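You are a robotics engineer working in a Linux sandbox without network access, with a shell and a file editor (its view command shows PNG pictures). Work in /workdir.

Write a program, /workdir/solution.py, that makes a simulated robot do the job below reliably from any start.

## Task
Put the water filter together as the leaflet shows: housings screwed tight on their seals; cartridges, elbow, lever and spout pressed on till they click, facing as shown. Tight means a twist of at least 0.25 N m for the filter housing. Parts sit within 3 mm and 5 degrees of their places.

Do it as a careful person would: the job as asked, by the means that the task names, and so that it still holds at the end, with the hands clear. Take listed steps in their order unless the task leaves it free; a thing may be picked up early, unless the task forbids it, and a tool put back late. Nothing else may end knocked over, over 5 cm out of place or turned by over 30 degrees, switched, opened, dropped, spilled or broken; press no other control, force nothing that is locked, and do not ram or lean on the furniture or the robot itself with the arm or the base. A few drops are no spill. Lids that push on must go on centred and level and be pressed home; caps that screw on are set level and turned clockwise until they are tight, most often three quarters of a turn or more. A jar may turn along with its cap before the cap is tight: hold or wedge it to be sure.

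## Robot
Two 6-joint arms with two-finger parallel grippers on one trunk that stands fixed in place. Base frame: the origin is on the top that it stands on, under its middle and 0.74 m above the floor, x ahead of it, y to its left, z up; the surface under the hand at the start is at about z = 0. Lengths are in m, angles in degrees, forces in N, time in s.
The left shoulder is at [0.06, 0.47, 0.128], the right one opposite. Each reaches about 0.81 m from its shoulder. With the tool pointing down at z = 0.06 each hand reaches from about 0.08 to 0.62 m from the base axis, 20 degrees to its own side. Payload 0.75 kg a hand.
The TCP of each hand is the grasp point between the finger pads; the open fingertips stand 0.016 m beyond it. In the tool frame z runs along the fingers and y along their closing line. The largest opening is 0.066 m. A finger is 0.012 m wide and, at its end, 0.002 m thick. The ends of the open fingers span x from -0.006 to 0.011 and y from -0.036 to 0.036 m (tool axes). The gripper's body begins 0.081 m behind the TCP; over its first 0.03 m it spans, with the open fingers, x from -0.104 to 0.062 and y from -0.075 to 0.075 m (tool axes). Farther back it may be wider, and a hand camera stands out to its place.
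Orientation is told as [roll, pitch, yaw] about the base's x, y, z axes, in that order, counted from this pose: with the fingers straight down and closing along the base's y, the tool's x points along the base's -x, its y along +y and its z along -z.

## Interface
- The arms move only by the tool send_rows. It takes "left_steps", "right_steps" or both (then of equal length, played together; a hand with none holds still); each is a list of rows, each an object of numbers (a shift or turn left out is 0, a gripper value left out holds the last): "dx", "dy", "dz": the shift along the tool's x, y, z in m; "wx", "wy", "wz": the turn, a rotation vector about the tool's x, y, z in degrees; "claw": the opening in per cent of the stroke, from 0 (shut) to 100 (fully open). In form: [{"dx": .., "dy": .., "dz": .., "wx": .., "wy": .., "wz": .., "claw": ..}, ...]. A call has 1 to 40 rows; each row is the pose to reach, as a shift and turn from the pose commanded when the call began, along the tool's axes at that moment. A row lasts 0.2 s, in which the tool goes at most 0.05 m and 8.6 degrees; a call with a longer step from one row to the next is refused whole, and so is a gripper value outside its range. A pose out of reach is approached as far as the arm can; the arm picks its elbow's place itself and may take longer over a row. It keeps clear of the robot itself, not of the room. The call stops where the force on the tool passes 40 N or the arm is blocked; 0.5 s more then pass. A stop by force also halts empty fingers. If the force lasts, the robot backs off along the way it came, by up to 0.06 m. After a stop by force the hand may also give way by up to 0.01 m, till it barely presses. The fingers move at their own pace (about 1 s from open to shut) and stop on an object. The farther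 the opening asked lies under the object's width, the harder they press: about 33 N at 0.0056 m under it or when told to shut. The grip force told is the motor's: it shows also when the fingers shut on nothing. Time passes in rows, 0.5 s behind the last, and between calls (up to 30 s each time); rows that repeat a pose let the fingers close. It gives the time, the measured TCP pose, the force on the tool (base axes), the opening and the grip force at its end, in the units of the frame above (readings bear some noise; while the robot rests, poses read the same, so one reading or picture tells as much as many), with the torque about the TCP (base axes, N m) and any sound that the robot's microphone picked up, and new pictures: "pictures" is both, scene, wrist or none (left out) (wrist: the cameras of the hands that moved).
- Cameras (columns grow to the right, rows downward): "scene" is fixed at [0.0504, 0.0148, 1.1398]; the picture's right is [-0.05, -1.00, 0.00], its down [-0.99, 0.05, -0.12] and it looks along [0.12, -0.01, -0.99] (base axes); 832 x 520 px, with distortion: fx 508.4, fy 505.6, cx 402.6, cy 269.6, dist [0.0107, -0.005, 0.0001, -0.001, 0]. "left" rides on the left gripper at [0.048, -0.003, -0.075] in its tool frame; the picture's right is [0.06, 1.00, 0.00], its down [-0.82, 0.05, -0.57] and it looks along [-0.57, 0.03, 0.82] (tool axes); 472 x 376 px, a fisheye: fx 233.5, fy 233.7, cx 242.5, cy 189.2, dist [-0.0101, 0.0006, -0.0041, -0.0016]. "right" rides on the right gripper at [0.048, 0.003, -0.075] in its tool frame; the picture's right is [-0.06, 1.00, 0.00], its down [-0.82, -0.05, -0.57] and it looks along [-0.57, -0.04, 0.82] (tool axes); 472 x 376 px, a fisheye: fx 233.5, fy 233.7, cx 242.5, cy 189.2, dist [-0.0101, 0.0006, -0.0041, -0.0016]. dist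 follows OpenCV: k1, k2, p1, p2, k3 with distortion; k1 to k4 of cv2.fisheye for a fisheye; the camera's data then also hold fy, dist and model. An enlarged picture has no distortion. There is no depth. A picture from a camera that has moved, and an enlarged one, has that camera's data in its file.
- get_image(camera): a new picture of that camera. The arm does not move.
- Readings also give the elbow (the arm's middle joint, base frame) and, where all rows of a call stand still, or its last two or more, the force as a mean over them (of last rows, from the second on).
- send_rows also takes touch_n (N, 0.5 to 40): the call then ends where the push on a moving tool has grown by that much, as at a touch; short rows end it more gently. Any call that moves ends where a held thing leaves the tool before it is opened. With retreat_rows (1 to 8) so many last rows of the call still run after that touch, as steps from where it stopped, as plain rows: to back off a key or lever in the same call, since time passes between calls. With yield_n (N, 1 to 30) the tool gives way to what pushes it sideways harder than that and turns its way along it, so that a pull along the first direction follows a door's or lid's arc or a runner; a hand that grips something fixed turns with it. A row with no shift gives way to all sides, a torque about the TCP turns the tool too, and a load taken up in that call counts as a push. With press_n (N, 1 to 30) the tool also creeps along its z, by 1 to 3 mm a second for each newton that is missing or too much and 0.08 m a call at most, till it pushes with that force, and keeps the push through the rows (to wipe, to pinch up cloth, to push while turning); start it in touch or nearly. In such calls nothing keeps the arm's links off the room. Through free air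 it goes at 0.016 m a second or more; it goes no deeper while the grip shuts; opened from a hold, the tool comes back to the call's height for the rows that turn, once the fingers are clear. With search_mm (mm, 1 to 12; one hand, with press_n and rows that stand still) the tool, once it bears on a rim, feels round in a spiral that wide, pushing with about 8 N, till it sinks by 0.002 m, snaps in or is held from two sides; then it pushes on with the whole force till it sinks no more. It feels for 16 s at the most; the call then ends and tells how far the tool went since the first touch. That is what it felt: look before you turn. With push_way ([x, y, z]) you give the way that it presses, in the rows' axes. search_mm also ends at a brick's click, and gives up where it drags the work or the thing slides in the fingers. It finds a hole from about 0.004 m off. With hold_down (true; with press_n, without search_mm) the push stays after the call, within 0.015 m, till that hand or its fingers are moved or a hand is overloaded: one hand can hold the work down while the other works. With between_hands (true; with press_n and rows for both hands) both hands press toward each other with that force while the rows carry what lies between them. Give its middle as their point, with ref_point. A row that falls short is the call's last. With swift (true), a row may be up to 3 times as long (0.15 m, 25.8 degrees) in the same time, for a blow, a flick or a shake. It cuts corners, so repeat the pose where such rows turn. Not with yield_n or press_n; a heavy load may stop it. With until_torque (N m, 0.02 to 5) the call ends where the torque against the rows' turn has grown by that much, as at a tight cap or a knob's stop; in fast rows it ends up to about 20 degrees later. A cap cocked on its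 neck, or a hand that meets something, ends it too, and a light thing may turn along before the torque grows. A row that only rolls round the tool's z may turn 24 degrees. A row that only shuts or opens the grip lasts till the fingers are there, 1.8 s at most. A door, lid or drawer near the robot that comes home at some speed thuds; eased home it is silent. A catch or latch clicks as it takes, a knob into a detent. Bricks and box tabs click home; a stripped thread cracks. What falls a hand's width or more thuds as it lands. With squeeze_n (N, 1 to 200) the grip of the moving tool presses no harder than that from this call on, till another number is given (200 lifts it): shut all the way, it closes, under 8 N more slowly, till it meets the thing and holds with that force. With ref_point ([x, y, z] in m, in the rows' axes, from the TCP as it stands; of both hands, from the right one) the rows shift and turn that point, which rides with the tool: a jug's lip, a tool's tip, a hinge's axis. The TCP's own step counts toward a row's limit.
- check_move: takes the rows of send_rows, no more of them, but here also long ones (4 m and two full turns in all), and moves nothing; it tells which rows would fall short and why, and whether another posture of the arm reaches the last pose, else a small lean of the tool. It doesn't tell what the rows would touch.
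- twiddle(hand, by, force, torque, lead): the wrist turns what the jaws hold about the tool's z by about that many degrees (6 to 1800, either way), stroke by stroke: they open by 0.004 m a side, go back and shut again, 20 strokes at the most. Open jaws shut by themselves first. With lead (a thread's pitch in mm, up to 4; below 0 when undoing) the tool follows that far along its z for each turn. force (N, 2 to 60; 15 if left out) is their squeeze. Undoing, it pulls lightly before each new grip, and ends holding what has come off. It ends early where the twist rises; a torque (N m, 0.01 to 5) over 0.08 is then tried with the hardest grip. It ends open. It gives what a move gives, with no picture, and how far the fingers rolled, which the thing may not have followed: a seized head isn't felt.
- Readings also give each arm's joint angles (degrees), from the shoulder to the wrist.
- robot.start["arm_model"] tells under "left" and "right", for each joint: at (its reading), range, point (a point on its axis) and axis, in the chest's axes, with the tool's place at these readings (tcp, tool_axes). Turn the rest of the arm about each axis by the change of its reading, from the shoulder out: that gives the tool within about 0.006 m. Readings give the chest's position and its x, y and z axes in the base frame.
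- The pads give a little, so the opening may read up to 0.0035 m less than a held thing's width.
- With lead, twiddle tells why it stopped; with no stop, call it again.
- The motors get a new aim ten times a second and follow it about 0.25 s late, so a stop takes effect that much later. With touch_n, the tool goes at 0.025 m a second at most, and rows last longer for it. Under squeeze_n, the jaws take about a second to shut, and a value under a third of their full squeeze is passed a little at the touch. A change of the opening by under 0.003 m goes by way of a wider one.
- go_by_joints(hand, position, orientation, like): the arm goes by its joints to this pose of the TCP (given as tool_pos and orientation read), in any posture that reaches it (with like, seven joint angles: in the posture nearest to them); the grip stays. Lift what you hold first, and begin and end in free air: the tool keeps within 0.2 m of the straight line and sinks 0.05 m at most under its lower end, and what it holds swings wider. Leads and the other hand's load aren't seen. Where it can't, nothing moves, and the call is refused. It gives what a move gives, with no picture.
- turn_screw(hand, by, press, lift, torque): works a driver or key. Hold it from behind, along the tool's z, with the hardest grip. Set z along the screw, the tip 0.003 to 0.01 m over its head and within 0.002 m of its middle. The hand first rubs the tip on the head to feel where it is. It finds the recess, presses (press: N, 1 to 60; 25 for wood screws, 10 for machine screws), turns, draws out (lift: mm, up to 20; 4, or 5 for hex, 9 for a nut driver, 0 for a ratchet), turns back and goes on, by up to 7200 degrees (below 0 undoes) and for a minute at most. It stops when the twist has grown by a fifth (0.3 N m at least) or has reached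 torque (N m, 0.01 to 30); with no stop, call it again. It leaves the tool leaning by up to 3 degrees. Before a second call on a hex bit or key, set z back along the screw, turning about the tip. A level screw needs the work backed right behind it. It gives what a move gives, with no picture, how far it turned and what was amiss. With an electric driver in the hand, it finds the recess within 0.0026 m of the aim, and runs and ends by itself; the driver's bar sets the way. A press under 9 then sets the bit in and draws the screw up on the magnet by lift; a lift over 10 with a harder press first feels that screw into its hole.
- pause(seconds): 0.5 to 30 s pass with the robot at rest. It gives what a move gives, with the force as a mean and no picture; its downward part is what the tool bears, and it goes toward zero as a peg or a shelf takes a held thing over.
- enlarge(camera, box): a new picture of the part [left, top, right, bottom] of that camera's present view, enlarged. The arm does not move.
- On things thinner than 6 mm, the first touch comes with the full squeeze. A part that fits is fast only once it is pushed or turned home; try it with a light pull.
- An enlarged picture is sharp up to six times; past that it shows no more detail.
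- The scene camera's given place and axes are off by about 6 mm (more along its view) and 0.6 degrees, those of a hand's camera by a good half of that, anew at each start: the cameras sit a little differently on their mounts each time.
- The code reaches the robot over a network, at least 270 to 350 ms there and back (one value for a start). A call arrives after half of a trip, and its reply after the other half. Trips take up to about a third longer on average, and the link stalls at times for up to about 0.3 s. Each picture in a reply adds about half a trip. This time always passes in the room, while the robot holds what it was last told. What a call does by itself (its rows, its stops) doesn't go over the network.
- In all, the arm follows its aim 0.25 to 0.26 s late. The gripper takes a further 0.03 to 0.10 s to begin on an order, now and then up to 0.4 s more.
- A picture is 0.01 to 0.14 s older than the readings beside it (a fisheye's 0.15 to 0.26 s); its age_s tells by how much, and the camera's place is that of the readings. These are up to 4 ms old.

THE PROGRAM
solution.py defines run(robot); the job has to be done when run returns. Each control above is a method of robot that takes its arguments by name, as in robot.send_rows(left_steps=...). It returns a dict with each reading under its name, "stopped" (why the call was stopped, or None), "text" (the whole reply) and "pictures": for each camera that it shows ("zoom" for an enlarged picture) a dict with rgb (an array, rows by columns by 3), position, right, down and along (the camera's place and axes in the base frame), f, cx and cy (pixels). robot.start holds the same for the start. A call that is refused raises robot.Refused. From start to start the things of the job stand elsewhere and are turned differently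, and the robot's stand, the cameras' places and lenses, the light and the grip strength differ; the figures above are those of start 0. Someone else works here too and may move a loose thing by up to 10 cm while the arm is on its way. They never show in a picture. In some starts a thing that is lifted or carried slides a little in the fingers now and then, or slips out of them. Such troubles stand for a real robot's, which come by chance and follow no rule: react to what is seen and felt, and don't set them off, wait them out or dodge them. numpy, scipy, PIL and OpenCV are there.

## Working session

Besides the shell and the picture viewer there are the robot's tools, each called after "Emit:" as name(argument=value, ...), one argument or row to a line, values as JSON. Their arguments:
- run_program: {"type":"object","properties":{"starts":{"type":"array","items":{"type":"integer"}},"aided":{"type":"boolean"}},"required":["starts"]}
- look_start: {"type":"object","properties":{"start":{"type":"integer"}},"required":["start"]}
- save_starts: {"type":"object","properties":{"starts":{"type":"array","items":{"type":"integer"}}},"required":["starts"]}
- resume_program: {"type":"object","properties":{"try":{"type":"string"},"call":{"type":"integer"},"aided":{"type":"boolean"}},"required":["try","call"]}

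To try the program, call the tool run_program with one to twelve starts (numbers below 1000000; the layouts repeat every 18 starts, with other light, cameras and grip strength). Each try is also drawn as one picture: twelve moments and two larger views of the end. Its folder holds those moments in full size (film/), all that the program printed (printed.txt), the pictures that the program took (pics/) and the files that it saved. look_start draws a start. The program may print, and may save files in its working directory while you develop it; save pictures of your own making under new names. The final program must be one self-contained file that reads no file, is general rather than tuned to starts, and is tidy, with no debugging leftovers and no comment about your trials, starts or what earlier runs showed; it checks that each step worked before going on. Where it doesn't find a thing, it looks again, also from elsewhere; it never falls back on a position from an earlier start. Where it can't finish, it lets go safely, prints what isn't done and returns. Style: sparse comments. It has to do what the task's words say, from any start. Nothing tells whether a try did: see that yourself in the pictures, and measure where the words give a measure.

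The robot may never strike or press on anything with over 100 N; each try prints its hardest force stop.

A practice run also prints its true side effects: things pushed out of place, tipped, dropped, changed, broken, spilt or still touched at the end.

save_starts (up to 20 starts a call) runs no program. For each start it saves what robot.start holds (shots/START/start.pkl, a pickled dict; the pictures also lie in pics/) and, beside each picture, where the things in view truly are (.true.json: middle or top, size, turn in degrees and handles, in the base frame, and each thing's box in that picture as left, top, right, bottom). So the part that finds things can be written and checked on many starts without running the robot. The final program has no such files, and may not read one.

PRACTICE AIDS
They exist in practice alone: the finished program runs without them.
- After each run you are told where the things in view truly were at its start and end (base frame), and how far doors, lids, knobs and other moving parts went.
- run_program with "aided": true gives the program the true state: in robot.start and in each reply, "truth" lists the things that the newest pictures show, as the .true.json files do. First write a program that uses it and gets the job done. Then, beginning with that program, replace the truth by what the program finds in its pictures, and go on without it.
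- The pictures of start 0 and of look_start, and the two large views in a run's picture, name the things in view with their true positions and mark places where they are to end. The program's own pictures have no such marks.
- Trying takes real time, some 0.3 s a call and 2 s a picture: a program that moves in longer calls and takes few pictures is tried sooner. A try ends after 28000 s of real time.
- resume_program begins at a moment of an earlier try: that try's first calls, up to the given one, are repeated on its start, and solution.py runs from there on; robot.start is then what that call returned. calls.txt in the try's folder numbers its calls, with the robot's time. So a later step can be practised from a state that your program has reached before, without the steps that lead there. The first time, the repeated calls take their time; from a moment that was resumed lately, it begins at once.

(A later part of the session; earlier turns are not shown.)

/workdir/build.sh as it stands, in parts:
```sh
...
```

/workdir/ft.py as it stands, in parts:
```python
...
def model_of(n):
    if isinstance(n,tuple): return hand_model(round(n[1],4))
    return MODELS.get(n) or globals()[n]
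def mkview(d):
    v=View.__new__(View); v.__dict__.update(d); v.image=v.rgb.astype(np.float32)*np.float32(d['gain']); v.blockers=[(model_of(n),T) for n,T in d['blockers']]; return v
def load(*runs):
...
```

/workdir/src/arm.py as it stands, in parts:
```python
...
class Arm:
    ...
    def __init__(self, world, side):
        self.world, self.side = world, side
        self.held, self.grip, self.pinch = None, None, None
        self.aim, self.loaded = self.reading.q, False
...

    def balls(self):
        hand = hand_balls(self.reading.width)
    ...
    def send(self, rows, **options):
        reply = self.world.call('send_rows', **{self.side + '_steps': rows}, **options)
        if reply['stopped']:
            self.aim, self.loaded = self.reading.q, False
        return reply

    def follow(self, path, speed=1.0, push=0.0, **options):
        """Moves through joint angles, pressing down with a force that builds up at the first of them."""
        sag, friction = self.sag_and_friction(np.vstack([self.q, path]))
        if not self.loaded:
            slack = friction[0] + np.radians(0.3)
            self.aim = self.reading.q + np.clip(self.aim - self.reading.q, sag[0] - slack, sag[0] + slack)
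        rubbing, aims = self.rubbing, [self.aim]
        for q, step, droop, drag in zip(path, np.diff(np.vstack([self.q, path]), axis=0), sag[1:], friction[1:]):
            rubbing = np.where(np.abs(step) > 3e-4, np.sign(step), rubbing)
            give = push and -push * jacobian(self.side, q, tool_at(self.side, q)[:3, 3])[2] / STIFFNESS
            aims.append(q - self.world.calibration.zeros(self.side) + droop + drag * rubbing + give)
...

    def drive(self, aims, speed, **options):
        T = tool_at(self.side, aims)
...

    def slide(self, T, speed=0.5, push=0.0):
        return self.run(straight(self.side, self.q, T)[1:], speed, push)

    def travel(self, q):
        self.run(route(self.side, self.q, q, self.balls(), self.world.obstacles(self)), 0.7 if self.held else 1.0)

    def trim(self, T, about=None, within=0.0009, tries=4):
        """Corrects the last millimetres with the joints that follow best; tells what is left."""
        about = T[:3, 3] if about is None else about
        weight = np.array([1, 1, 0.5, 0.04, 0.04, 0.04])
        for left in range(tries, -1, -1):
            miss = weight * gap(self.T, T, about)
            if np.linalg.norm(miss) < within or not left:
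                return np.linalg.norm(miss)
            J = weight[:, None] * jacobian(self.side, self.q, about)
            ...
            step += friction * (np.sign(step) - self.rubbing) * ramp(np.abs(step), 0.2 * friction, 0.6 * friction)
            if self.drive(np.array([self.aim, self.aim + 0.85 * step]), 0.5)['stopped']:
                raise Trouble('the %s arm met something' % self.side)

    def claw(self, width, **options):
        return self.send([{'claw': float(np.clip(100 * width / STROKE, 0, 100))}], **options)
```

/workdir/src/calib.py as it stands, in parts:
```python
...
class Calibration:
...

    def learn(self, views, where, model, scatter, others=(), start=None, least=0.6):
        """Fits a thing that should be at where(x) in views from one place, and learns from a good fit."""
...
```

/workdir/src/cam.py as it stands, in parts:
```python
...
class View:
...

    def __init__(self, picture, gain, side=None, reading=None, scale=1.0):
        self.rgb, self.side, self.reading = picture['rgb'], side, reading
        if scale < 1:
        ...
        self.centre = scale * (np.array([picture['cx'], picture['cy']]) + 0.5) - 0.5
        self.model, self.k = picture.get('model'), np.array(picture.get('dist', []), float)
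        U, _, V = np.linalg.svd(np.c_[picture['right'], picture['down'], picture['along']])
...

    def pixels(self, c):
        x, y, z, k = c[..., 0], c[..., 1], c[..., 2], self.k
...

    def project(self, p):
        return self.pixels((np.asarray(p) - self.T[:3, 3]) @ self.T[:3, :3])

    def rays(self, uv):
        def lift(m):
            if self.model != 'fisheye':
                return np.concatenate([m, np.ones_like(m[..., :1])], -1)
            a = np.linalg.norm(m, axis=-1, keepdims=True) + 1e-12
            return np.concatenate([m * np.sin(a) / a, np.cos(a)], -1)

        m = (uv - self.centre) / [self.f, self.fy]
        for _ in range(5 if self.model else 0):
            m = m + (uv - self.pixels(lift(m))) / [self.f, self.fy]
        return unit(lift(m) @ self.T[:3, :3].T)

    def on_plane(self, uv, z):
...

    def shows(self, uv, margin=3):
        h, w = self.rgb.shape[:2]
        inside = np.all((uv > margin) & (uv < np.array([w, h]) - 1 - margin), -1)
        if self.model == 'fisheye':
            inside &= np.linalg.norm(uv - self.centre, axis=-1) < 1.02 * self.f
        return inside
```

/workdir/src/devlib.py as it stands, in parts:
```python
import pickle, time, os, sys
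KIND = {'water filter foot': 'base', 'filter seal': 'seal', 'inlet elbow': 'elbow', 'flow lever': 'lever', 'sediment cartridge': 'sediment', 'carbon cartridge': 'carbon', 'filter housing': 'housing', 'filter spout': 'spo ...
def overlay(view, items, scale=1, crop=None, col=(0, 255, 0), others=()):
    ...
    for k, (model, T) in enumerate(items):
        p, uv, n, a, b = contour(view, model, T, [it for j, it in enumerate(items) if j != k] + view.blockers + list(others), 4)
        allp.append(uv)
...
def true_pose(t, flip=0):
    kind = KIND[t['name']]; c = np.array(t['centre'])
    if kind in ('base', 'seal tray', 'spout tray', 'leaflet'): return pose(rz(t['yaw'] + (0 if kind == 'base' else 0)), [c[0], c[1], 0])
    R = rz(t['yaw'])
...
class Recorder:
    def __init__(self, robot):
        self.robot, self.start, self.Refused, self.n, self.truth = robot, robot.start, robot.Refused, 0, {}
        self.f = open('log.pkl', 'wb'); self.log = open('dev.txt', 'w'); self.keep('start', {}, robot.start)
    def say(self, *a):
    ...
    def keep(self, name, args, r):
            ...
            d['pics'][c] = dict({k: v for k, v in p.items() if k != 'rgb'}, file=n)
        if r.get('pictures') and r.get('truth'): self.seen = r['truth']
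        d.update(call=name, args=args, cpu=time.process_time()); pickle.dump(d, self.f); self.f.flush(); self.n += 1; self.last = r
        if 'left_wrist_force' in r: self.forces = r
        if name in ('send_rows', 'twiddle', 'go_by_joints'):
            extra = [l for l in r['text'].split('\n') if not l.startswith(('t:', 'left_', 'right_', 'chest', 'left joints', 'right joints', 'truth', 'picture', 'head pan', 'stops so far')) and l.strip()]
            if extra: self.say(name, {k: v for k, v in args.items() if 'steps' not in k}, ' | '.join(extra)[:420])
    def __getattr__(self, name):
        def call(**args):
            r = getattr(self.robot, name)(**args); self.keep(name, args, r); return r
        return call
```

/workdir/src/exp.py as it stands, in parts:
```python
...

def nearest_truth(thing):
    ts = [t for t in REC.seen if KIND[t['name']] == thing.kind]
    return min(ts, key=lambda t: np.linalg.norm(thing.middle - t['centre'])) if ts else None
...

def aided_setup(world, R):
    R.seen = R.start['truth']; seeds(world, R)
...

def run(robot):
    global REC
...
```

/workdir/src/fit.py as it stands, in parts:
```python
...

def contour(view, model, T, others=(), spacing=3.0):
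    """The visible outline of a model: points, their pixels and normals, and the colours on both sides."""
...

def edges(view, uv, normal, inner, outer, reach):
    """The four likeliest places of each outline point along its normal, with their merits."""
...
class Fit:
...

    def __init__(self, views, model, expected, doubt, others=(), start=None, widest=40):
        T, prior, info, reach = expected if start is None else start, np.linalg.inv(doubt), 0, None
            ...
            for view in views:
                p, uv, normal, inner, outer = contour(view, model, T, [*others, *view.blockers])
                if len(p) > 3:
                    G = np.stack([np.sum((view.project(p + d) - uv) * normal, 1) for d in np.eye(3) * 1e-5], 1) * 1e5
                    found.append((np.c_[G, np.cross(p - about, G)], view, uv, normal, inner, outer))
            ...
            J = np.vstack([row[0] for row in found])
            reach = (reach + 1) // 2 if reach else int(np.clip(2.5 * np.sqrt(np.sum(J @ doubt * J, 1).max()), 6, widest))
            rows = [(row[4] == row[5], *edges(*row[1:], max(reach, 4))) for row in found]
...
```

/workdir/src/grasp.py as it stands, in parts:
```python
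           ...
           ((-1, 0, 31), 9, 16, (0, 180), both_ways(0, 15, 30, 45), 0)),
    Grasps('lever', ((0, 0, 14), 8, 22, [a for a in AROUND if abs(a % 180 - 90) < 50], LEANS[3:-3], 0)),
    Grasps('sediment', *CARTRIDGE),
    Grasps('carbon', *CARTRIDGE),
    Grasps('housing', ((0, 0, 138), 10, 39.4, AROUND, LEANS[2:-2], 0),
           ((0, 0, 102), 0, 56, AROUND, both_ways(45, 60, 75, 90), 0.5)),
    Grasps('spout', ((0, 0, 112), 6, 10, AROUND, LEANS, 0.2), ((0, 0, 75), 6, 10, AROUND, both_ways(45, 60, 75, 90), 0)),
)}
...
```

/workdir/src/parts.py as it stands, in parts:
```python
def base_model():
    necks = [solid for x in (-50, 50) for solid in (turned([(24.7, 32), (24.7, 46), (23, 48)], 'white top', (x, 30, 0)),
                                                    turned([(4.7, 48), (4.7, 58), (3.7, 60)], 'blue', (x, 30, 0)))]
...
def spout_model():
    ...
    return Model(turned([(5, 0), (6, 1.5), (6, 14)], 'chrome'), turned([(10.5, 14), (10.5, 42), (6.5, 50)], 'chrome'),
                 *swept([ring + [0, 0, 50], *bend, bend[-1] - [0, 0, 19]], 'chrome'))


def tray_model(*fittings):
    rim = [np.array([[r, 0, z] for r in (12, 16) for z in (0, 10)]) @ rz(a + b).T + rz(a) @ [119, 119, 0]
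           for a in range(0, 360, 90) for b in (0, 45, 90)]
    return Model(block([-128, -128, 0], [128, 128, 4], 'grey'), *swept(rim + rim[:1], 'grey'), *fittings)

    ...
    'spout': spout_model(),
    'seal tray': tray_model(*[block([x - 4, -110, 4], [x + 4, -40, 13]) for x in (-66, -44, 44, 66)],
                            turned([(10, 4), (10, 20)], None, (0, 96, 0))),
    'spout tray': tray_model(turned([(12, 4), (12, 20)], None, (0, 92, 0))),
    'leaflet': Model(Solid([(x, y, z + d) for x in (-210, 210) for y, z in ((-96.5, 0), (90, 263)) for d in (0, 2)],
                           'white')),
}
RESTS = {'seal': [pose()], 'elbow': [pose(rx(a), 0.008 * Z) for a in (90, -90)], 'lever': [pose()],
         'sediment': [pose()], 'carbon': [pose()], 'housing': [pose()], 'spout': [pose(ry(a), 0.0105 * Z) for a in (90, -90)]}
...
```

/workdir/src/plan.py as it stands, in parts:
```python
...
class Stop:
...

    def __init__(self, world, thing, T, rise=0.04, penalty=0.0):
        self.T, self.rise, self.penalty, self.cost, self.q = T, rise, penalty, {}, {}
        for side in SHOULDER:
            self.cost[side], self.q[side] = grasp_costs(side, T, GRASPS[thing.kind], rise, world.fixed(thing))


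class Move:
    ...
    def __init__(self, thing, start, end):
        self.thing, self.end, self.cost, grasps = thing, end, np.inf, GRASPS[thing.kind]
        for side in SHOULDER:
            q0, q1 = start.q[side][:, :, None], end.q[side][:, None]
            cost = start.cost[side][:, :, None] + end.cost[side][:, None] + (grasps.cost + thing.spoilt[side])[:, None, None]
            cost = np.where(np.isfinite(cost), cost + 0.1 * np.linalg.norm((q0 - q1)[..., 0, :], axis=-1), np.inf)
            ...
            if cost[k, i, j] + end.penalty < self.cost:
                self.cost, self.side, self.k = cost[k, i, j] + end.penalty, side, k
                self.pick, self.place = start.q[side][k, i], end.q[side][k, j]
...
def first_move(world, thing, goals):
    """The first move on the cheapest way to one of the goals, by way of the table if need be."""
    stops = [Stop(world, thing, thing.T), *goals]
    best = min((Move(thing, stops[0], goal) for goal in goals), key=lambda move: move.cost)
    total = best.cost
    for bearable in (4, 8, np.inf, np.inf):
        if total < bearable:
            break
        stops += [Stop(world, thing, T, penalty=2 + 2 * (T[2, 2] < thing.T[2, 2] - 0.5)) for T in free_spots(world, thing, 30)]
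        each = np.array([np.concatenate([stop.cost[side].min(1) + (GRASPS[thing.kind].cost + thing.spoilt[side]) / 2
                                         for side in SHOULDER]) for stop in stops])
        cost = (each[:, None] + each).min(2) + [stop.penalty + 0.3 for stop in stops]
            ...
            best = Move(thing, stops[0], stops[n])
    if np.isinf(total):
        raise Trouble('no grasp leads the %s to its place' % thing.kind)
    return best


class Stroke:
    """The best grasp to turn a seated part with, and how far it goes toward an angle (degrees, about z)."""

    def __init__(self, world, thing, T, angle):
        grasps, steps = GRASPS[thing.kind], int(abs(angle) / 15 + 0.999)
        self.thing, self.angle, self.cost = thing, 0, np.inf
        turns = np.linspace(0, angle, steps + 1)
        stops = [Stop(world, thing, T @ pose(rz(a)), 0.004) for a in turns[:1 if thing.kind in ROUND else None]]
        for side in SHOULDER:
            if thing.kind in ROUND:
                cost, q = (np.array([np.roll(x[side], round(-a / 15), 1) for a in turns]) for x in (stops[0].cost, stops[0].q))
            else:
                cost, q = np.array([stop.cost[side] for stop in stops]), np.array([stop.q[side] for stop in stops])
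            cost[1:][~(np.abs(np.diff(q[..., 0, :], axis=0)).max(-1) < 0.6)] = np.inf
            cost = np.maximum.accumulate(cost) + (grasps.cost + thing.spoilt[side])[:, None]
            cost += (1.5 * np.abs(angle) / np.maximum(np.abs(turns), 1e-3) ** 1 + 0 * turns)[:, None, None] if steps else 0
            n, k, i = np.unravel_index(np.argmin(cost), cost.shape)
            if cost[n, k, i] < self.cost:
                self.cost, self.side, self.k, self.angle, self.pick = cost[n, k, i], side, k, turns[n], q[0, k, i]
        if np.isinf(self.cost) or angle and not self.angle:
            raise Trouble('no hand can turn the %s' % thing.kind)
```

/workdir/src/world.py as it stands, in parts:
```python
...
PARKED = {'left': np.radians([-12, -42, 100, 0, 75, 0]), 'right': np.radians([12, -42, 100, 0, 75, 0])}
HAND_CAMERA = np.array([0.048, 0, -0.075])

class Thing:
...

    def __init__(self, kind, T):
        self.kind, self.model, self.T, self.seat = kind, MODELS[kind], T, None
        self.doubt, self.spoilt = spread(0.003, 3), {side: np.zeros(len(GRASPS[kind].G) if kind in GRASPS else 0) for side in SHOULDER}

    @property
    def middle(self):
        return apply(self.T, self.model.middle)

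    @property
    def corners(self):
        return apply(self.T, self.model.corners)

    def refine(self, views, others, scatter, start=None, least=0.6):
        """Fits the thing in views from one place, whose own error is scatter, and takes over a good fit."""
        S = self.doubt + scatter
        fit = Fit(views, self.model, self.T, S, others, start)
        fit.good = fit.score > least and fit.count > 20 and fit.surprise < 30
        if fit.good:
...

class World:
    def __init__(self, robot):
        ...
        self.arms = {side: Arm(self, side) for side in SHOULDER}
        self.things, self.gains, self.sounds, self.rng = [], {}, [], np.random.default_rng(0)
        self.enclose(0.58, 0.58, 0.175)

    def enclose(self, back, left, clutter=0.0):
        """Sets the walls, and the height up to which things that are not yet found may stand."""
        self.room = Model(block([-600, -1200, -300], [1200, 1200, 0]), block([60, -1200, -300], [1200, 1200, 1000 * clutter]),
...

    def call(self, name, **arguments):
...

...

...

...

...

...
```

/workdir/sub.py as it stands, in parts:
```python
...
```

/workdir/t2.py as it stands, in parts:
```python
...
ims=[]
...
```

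View /workdir/tmp/a.png

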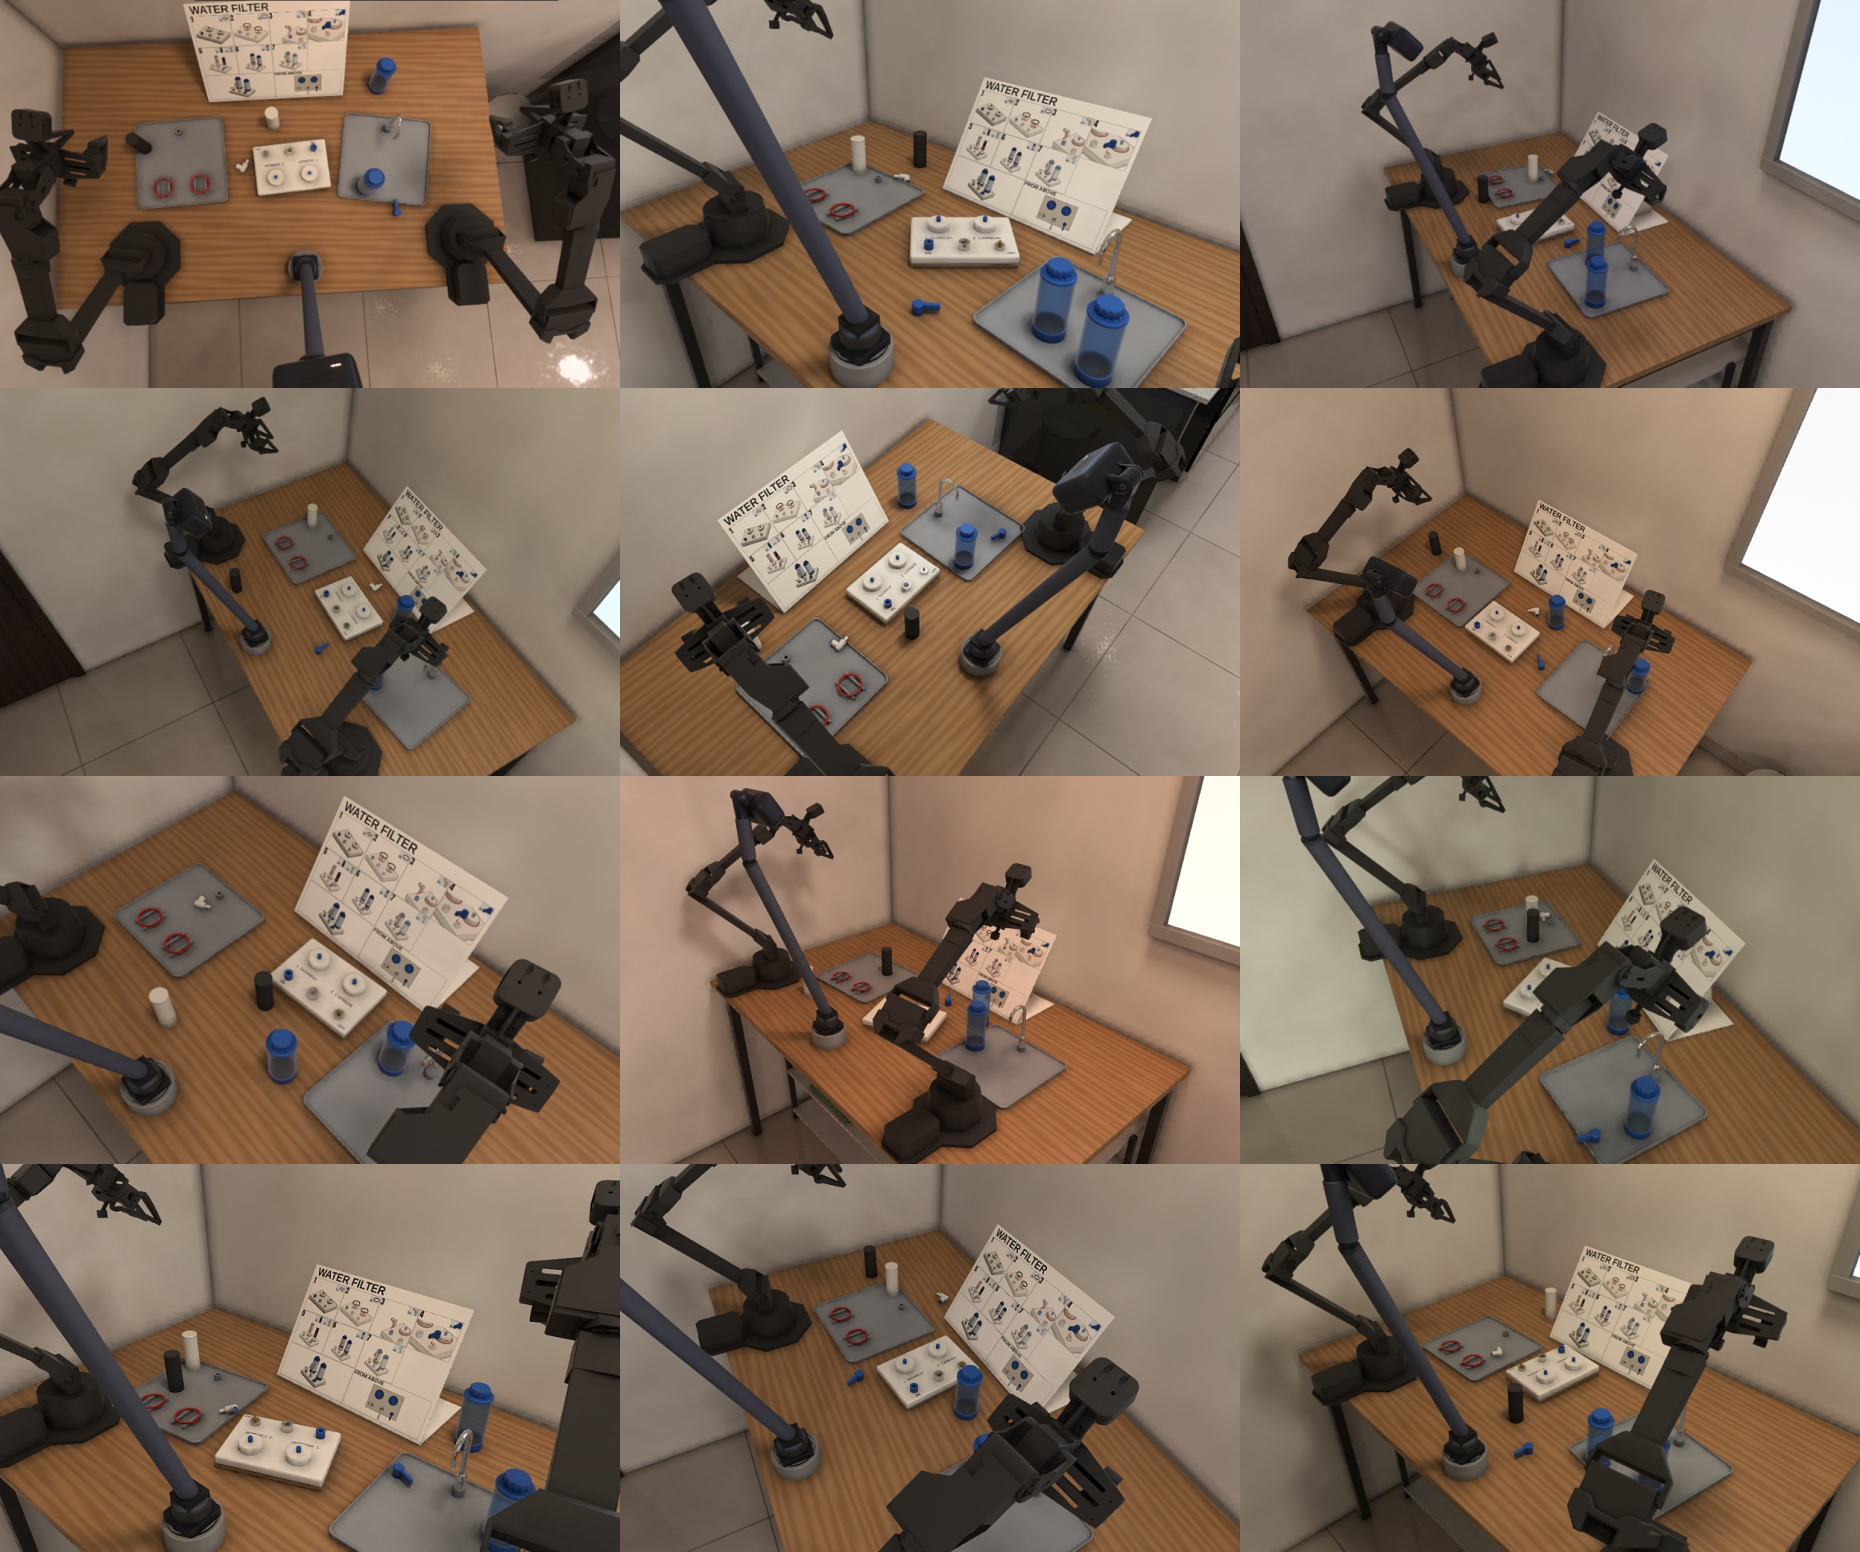

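```bash
cd /workdir && python - <<'EOF'
from sub import sub
# materials: ivory parts, faint edges
sub('fit',"    if colour == 'white':\n        return plain","    if colour in ('white', 'ivory'):\n        return plain")
sub('fit',"keep = (first[:n] == own) & (colour[:n] != colour[n:]) & (depth[n:] > far - 0.002)",
 "keep = (first[:n] == own) & (depth[n:] > far + np.where(colour[:n] == colour[n:], 0.005, -0.002))")
sub('fit',"np.where(inner == 'chrome', 0.07, 0.2)[:, None]","np.array([{'chrome': 0.07, 'ivory': 0.11}.get(c, 0.2) for c in inner])[:, None]")
sub('fit',"like, alone = looks(c, line[i]), (outer[i] != c)[:, None]","like, alone = looks(c, line[i]), ~akin(inner[i], outer[i])[:, None]")
sub('fit',"def balance(",'''def akin(a, b):
    return np.any([np.isin(a, kin) & np.isin(b, kin) for kin in (('white', 'ivory'), ('blue', 'glossy'))], 0) | (a == b)


def balance(''')
sub('fit',".max(1)[~crease]",".max(1)")
sub('fit',"""            T, self.score, self.count = nudged(T, x, about), support.mean() if len(support) else 0.0, len(support)
""","""            weight = np.concatenate([np.where(akin(*row[4:]), 0.15, 1) for row in found])
            T, self.score, self.count = nudged(T, x, about), np.average(support, weights=weight), weight.sum()
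""")
sub('parts',"""(4, 14)], 'white'), turned([(8, 14), (8, 38), (5, 42)], 'white'),
                   turned([(7.5, 0), (7.5, 22)], 'white',""","""(4, 14)], 'ivory'), turned([(8, 14), (8, 38), (5, 42)], 'ivory'),
                   turned([(7.5, 0), (7.5, 22)], 'ivory',""")
sub('parts',"cartridge_model('white')","cartridge_model('ivory')")
# no scene camera
sub('calib',", None: slice(24, 30)}\n    BASE = slice(30, 33)","}\n    BASE = slice(24, 27)")
sub('calib',"        scene = np.r_[0.006, 0.006, 0.01, np.radians([0.6] * 3)]\n","")
sub('calib',"np.zeros(33), np.diag(np.r_[joints, joints, mount, mount, scene, 1, 1, 1] ** 2)","np.zeros(27), np.diag(np.r_[joints, joints, mount, mount, 1, 1, 1] ** 2)")
sub('calib',"""        mounted = view.told if view.side is None else inv(view.reading.T) @ view.told
        mounted = nudged(mounted, x[self.MOUNTS[view.side]], mounted[:3, 3])
        return mounted if view.side is None else self.tool(view.reading, x) @ mounted
""","""        mounted = inv(view.reading.T) @ view.told
        return self.tool(view.reading, x) @ nudged(mounted, x[self.MOUNTS[view.side]], mounted[:3, 3])
""")
sub('exp',"world.calibration.P[30:, 30:]","world.calibration.P[24:, 24:]")
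sub('world',"camera=side or 'scene')","camera=side)")
sub('world',"camera=view.side or 'scene', box","camera=view.side, box")
sub('world',"self.readings.get(side), scale)","self.readings[side], scale)")
sub('world',"self.enclose(0.58, 0.58, 0.175)","self.enclose(0.56, 0.58, 0.175)")
sub('world',"(0.22, 0.33), (0, 40), dislike=dislike)","(0.26, 0.36), (0, 40), dislike=dislike)")
sub('world',"@ ry(15)\n","@ ry(20)\n"); sub('world',"R @ ry(-15) @ Z","R @ ry(-20) @ Z")
EOF
OMP_NUM_THREADS=1 python t2.py sediment | cut -d' ' -f3-; python - <<'EOF'
from ft import *
C=[c for c in load(*RUNS) if c['kind']=='base']
r=np.array([(c['score'],f.score,np.linalg.norm(gap(f.T,c['T'],c['T'][:3,3])[:3])*1000) for c in C for f in [refit(c)]])
print(len(r),np.percentile(r,[0,5,50,95,100],axis=0))
EOF
cat > src/exp5.py <<'EOF'

def experiment(world, R):
    for arm in world.arms.values(): world.park(arm)
    R.robot.get_image
    world.call('get_image', camera='scene'); R.seen = R.seen + R.start['truth']
    t = [t for t in R.seen if KIND[t['name']] == 'base'][0]
    world.things.append(Thing('base', true_pose(t))); world.calibration.put_base(true_pose(t))
    out = []
    def keep(view): out.append((R.n - 1, view.side, view.T, view.rgb.shape, world.gains[view.side], [T for m, T in view.blockers], [a.reading.width for a in world.arms.values()]))
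    for side, sign in (('left', 1), ('right', -1)):
        arm = world.arms[side]
        world.calibrate(arm)
        for x, y in ((0.2, 0.07), (0.48, 0.07), (0.48, 0.42), (0.2, 0.42)):
            points = np.array([[x + a, sign * (y + 0.04) + b, 0.02] for a in (-0.17, 0, 0.17) for b in (-0.19, 0, 0.19)])
            try:
                world.vantage(arm, points, (0.42, 0.52), (0, 30))
            except Trouble as e: note(e); continue
            v = world.look(side); keep(v); z = world.zoom(v, points, 0); keep(z); note(side, x, y, mm(v.T[:3, 3]), z.f)
        world.park(arm)
    pickle.dump((out, world.calibration.x), open('views.pkl', 'wb'))
EOF
./build.sh devlib exp exp5
```

```text
122 sediment sight 1.00/337 s1 [3.9, 2.7, 0.2] yaw 0.0 tilt 0.6/0 swell 0.0
126 sediment sight 1.00/150 s0 [3.9, 2.5, 0.6] yaw 0.0 tilt 0.5/0 swell 0.0
135 sediment measure 0.88/88 s0 [-2.7, 2.4, -0.7] yaw 0.0 tilt 1.1/1 swell -0.0
135 sediment measure 0.98/80 s4 [-1.9, 0.7, 0.4] yaw 0.0 tilt 0.7/1 swell -0.0
142 sediment measure 0.90/88 s1 [-2.0, 1.8, 0.5] yaw 0.0 tilt 0.6/1 swell -0.0
142 sediment measure 0.98/84 s2 [-2.0, 0.9, -0.2] yaw 0.0 tilt 0.5/1 swell -0.1
153 sediment measure 0.93/86 s0 [-2.3, 1.3, 0.7] yaw 0.0 tilt 0.2/0 swell -0.0
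153 sediment measure 0.97/80 s2 [-2.3, 0.4, 0.3] yaw 0.0 tilt 0.0/0 swell -0.0
164 sediment check 0.96/105 s1 [-2.8, 0.9, 0.0] yaw 0.0 tilt 0.7/0 swell 0.0
108 sediment sight 0.95/303 s2 [0.8, 2.2, -2.2] yaw 0.0 tilt 0.5/0 swell -0.1
113 sediment sight 0.92/308 s0 [1.1, 1.9, -2.5] yaw 0.0 tilt 0.5/0 swell -0.0
94 sediment sight 0.96/345 s2 [-4.7, -3.4, 1.3] yaw 0.0 tilt 1.0/0 swell 0.1
98 sediment sight 0.94/360 s0 [-4.5, -3.5, 0.9] yaw 0.0 tilt 1.3/0 swell 0.0
107 sediment measure 0.98/98 s2 [-2.2, -2.9, 0.2] yaw 0.0 tilt 1.9/2 swell 0.0
107 sediment measure 0.73/171 s13 [-4.1, -3.6, 0.5] yaw 0.0 tilt 0.8/2 swell -0.0
116 sediment measure 0.97/92 s0 [-2.7, -4.2, -0.6] yaw 0.0 tilt 0.4/0 swell 0.0
116 sediment measure 0.84/185 s5 [-4.1, -4.3, -0.4] yaw 0.0 tilt 0.5/0 swell -0.1
127 sediment check 0.92/86 s2 [-4.4, -4.5, 0.3] yaw 0.0 tilt 1.8/1 swell 0.0
183 [[0.6489 0.6381 0.0017]
 [0.8511 0.8254 0.0118]
 [0.9638 0.9507 0.0606]
 [0.9986 0.9918 0.2067]
 [1.     1.     2.202 ]]
1425 /workdir/solution.py
```

```bash
cd /workdir && python - <<'EOF'
from sub import sub
import re
s=open('src/fit.py').read()
a=s.index('def contour('); b=s.index('def edges(')
s=s[:a]+'''def silhouette(model, T, eye, f, others=()):
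    """A model's visible outline: points, tangents, outward directions, and the colours on both sides."""
    e, found = apply(inv(T), eye), []
    for n, s in enumerate(model.solids):
        if s.colour:
            p, along, out = s.outline(e, max(0.0008, 3 * max(np.linalg.norm(s.middle - e), s.radius) / f))
            found.append((apply(T, p), along @ T[:3, :3].T, out @ T[:3, :3].T, np.full(len(p), n)))
    p, along, out, own = map(np.concatenate, zip(*found))
    far = np.linalg.norm(p - eye, axis=1)
    side = out * np.maximum(0.0003, 1.2 * far / f)[:, None]
    depth, colour, first = (x.reshape(2, -1) for x in cast([(model, T), *others], eye, unit(np.vstack([p - side, p + side]) - eye)))
    keep = (first[0] == own) & (depth[1] > far + np.where(colour[0] == colour[1], 0.005, -0.002))
    colour[colour == 'white top'] = 'white'
    return p[keep], along[keep], out[keep], *colour[:, keep]


def contour(view, model, T, others=()):
    """The outline in a view: points, their pixels and normals, and the colours on both sides."""
    p, along, out, inner, outer = silhouette(model, T, view.T[:3, 3], view.f, [*others, *view.blockers])
    uv = view.project(p)
    normal = unit(view.project(p + along * 1e-4) - uv)[:, ::-1] * [-1, 1]
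    normal *= np.sign(np.sum(normal * (view.project(p + out * 1e-4) - uv), 1))[:, None]
    keep = view.shows(uv)
    return p[keep], uv[keep], normal[keep], inner[keep], outer[keep]


'''+s[b:]
s=s.replace("contour(view, model, T, [*others, *view.blockers])\n                if","contour(view, model, T, others)\n                if")
s=s.replace("start=None, widest=40):","start=None):").replace(", 6, widest))",", 6, 40))")
open('src/fit.py','w').write(s)
sub('devlib',"+ view.blockers + list(others), 4)","+ list(others))")
sub('cam',"""        inside = np.all((uv > margin) & (uv < np.array([w, h]) - 1 - margin), -1)
        if self.model == 'fisheye':
            inside &= np.linalg.norm(uv - self.centre, axis=-1) < 1.02 * self.f
        return inside""","""        inside = np.all((uv > margin) & (uv < np.array([w, h]) - 1 - margin), -1)
        return inside & (np.linalg.norm(uv - self.centre, axis=-1) < 1.02 * self.f) if self.fisheye else inside""")
s=open('src/cam.py').read()
a=s.index('    def pixels('); b=s.index('    def shows(')
s=s[:a]+'''    def project(self, p):
        c, k = (np.asarray(p) - self.T[:3, 3]) @ self.T[:3, :3], self.k
        if self.fisheye:
            r = np.hypot(c[..., 0], c[..., 1]) + 1e-12
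            a = np.minimum(np.arctan2(r, c[..., 2]), 1.45)
            s = a * (1 + a ** 2 * (k[0] + a ** 2 * (k[1] + a ** 2 * (k[2] + a ** 2 * k[3])))) / r
        else:
            s = 1 / np.maximum(c[..., 2], 1e-4)
        return c[..., :2] * s[..., None] * [self.f, self.fy] + self.centre

    def slopes(self, p):
        """How the pixels of points change with their x, y and z."""
        return np.stack([self.project(p + d) - self.project(p) for d in 1e-5 * np.eye(3)], -1) * 1e5

'''+s[b:]
s=s.replace("self.model, self.k = picture.get('model'), np.array(picture.get('dist', []), float)","self.fisheye, self.k = picture.get('model') == 'fisheye', picture.get('dist')")
s=s.replace("side=None, reading=None, scale=1.0","reading, scale=1.0").replace("self.rgb, self.side, self.reading = picture['rgb'], side, reading","self.rgb, self.side, self.reading = picture['rgb'], reading.side, reading")
open('src/cam.py','w').write(s)
sub('fit',"G = np.stack([np.sum((view.project(p + d) - uv) * normal, 1) for d in np.eye(3) * 1e-5], 1) * 1e5","G = np.einsum('ni,nij->nj', normal, view.slopes(p))")
sub('/workdir/ft.py',"v.image=","v.fisheye=d.get('fisheye',d.get('model')=='fisheye'); v.image=")
sub('/workdir/ft.py',"    return MODELS.get(n) or","    if n in ('seal tray','spout tray'): return MODELS['tray']\n    return MODELS.get(n) or")
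# parts
s=open('src/parts.py').read()
s=s.replace("def tray_model(*fittings):","def tray_model():").replace(", 'grey'), *fittings)",", 'grey'))")
a=s.index("    'seal tray':"); b=s.index("    'leaflet':")
s=s[:a]+"""    'tray': tray_model(),
    'rails': Model(*[block([x - 4, -110, 4], [x + 4, -40, 13], 'grey') for x in (-66, -44, 44, 66)],
                   turned([(10, 4), (10, 20)], 'grey', (0, 96, 0))),
"""+s[b:]
a=s.index("RESTS = {"); b=s.index("BASE_MARKS")
s=s[:a]+'''

def resting(kind, *turns):
    return [pose(R, -(MODELS[kind].corners @ R.T)[:, 2].min() * Z) for R in turns]


# The ways in which a part may be laid on the table, and all the ways in which a thing may be found.
RESTS = {kind: [pose()] for kind in MODELS} | {
    'elbow': resting('elbow', rx(90), rx(-90)),
    'lever': resting('lever', np.eye(3), rx(10) @ ry(90), rx(10) @ ry(-90)),
    'spout': resting('spout', ry(92) @ rz(-2), ry(-92) @ rz(2))}
POSES = RESTS | {kind: RESTS[kind] + resting(kind, R) for kind, R in (
    ('lever', rx(180)), ('sediment', rx(90)), ('carbon', rx(90)), ('housing', rx(90)), ('spout', rx(2)))}
'''+s[b:]
s=s.replace("bend[-1] - [0, 0, 19]","bend[-1] - [0, 0, 17]")
open('src/parts.py','w').write(s)
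sub('devlib',"'seal tray', 'grey housing tray': 'spout tray'","'tray', 'grey housing tray': 'tray'")
sub('devlib',"('base', 'seal tray', 'spout tray', 'leaflet')","('base', 'tray', 'leaflet')")
# grasps
sub('grasp',"""LEANS[3:-3], 0)),
    Grasps('sediment'""","""LEANS[3:-3], 0),
           ((0, -14.5, 15), 10, 51, (90, 270), both_ways(0, 30, 45, 60, 120, 135, 150), 1.5)),
    Grasps('sediment'""")
sub('grasp',"((0, 0, 138), 10, 39.4,","((0, 0, 139), 10.5, 39.4,")
sub('grasp',""", ((0, 0, 75), 6, 10, AROUND, both_ways(45, 60, 75, 90), 0)),""",""",
           ((0, 0, 75), 6, 10, AROUND, both_ways(45, 60, 75, 90), 0), ((0, 0, 75), 12, 10, (90, 270), both_ways(45, 60), 1)),""")
# arm
sub('arm',"self.held, self.grip, self.pinch = None, None, None","self.held = self.grip = self.row = None")
sub('arm','''    def balls(self):''','''    @property
    def pinch(self):
        """The pinched point in the held part's frame."""
        return GRASPS[self.held.kind].point[self.row]

    def balls(self):''')
sub('arm','''        reply = self.world.call('send_rows', **{self.side + '_steps': rows}, **options)
        if reply['stopped']:
            self.aim, self.loaded = self.reading.q, False
        return reply
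''','''        reply = self.world.call('send_rows', **{self.side + '_steps': rows}, **options)
        if reply['stopped']:
            self.aim, self.loaded = self.reading.q, False
        for arm in self.world.arms.values():
            gone = arm is self and 'left the tool' in str(reply['stopped'])
            if arm.held and (gone or arm.reading.width < GRASPS[arm.held.kind].width[arm.row] - 0.007):
                thing, arm.held = arm.held, None
                if thing.seat is None:
                    self.world.things.remove(thing)
                self.world.spot = arm.T[:3, 3]
                raise Trouble('the %s slipped out of the fingers' % thing.kind)
        if reply['stopped'] and not ('until_torque' in options and 'torque' in reply['stopped']):
            raise Trouble('the %s arm was %s' % (self.side, reply['stopped']))
        return reply
''')
s=open('src/arm.py').read()
a=s.index("    def follow("); b=s.index("    def drive(")
s=s[:a]+'''    def give(self, q, force):
        """How far the joints yield when the tool presses down with a force."""
        return -force * jacobian(self.side, q, tool_at(self.side, q)[:3, 3])[2] / STIFFNESS if force else np.zeros(6)

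    def follow(self, path, speed=1.0, push=0.0, **options):
        """Moves through joint angles, pressing down with a force."""
        if np.isnan(path).any():
            raise Trouble('out of the %s arm\\'s reach' % self.side)
        sag, friction = self.sag_and_friction(np.vstack([self.q, path]))
        if not self.loaded:
            slack = friction[0] + np.radians(0.3)
            self.aim = self.reading.q + np.clip(self.aim - self.reading.q, sag[0] - slack, sag[0] + slack)
        rubbing, aims = self.rubbing, [self.aim]
        for q, step, droop, drag in zip(path, np.diff(np.vstack([self.q, path]), axis=0), sag[1:], friction[1:]):
            give = self.give(q, push)
            rubbing = np.where(np.abs(step) > 3e-4, np.sign(step), rubbing)
            rubbing = np.where((np.abs(give) > 0.05 * drag) & (np.abs(step) < 0.004), np.sign(give), rubbing)
            aims.append(q - self.world.calibration.zeros(self.side) + droop + drag * rubbing + give)
        self.loaded = push > 0
        return self.drive(np.vstack([between(a, b) for a, b in zip(aims, aims[1:])]), speed, **options)

'''+s[b:]
a=s.index("    def run("); b=s.index("    def trim(")
s=s[:a]+'''    def slide(self, T, speed=0.5, push=0.0):
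        self.follow(straight(self.side, self.q, T)[1:], speed, push)

    def swing(self, start, pivot, angles, sink=0.0, **options):
        """Turns a tool pose about an upright axis from one angle to another, going down by sink for each degree."""
        path = [self.q]
        for a in np.linspace(*angles, int(abs(angles[1] - angles[0]) / 4) + 2)[1:]:
            path.append(posture_near(self.side, nudged(start, np.r_[0, 0, a * sink, 0, 0, np.radians(a)], pivot), path[-1]))
        return self.follow(np.array(path[1:]), **options)

    def travel(self, q):
        self.follow(route(self.side, self.q, q, self.balls(), self.world.obstacles(self)), 0.7 if self.held else 1.0)

'''+s[b:]
s=s.replace("""            if self.drive(np.array([self.aim, self.aim + 0.85 * step]), 0.5)['stopped']:
                raise Trouble('the %s arm met something' % self.side)
""","""            self.drive(np.array([self.aim, self.aim + 0.85 * step]), 0.5)
""")
s=s.replace("def claw(self, width, **options):\n        return self.send([{'claw': float(np.clip(100 * width / STROKE, 0, 100))}], **options)","def claw(self, width):\n        self.send([{'claw': float(np.clip(100 * width / STROKE, 0, 100))}])")
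open('src/arm.py','w').write(s)
# world
s=open('src/world.py').read()
s=s.replace("""    def __init__(self, kind, T):
        self.kind, self.model, self.T, self.seat = kind, MODELS[kind], T, None
        self.doubt, self.spoilt = spread(0.003, 3), {side: np.zeros(len(GRASPS[kind].G) if kind in GRASPS else 0) for side in SHOULDER}
""","""    def __init__(self, kind, T):
        self.kind, self.model, self.T, self.seat = kind, MODELS[kind], T, None
        self.doubt, self.askew = spread(0.003, 3), False
""")
a=s.index("    def refine("); b=s.index("class World")
s=s[:a]+'''    def refine(self, view, others, scatter, starts=5):
        """Fits the thing in a view, whose own error is scatter, and takes over a good fit."""
        S, rng = self.doubt + scatter, np.random.default_rng(0)
        fit = Fit([view], self.model, self.T, S, others)
        for _ in range(starts - 1):
            if fit.score < 0.85 and fit.count:
                start = nudged(self.T, 1.3 * np.linalg.cholesky(S) @ rng.normal(size=6), self.middle)
                fit = max(fit, Fit([view], self.model, self.T, S, others, start), key=lambda f: f.score - f.surprise / 200)
        fit.good = fit.score > 0.6 and fit.count > 20 and fit.surprise < 30
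        if fit.good:
            K = self.doubt @ np.linalg.inv(S)
            self.T, self.doubt = nudged(self.T, K @ fit.miss, self.middle), self.doubt - K @ (S - fit.doubt) @ K.T
        return fit


'''+s[b:]
a=s.index("        self.things, self.gains"); b=s.index("        for side in SHOULDER:\n            if side + '_tool_pos'")
s=s[:a]+'''        self.things, self.gains, self.sounds, self.rng = [], {}, [], np.random.default_rng(0)
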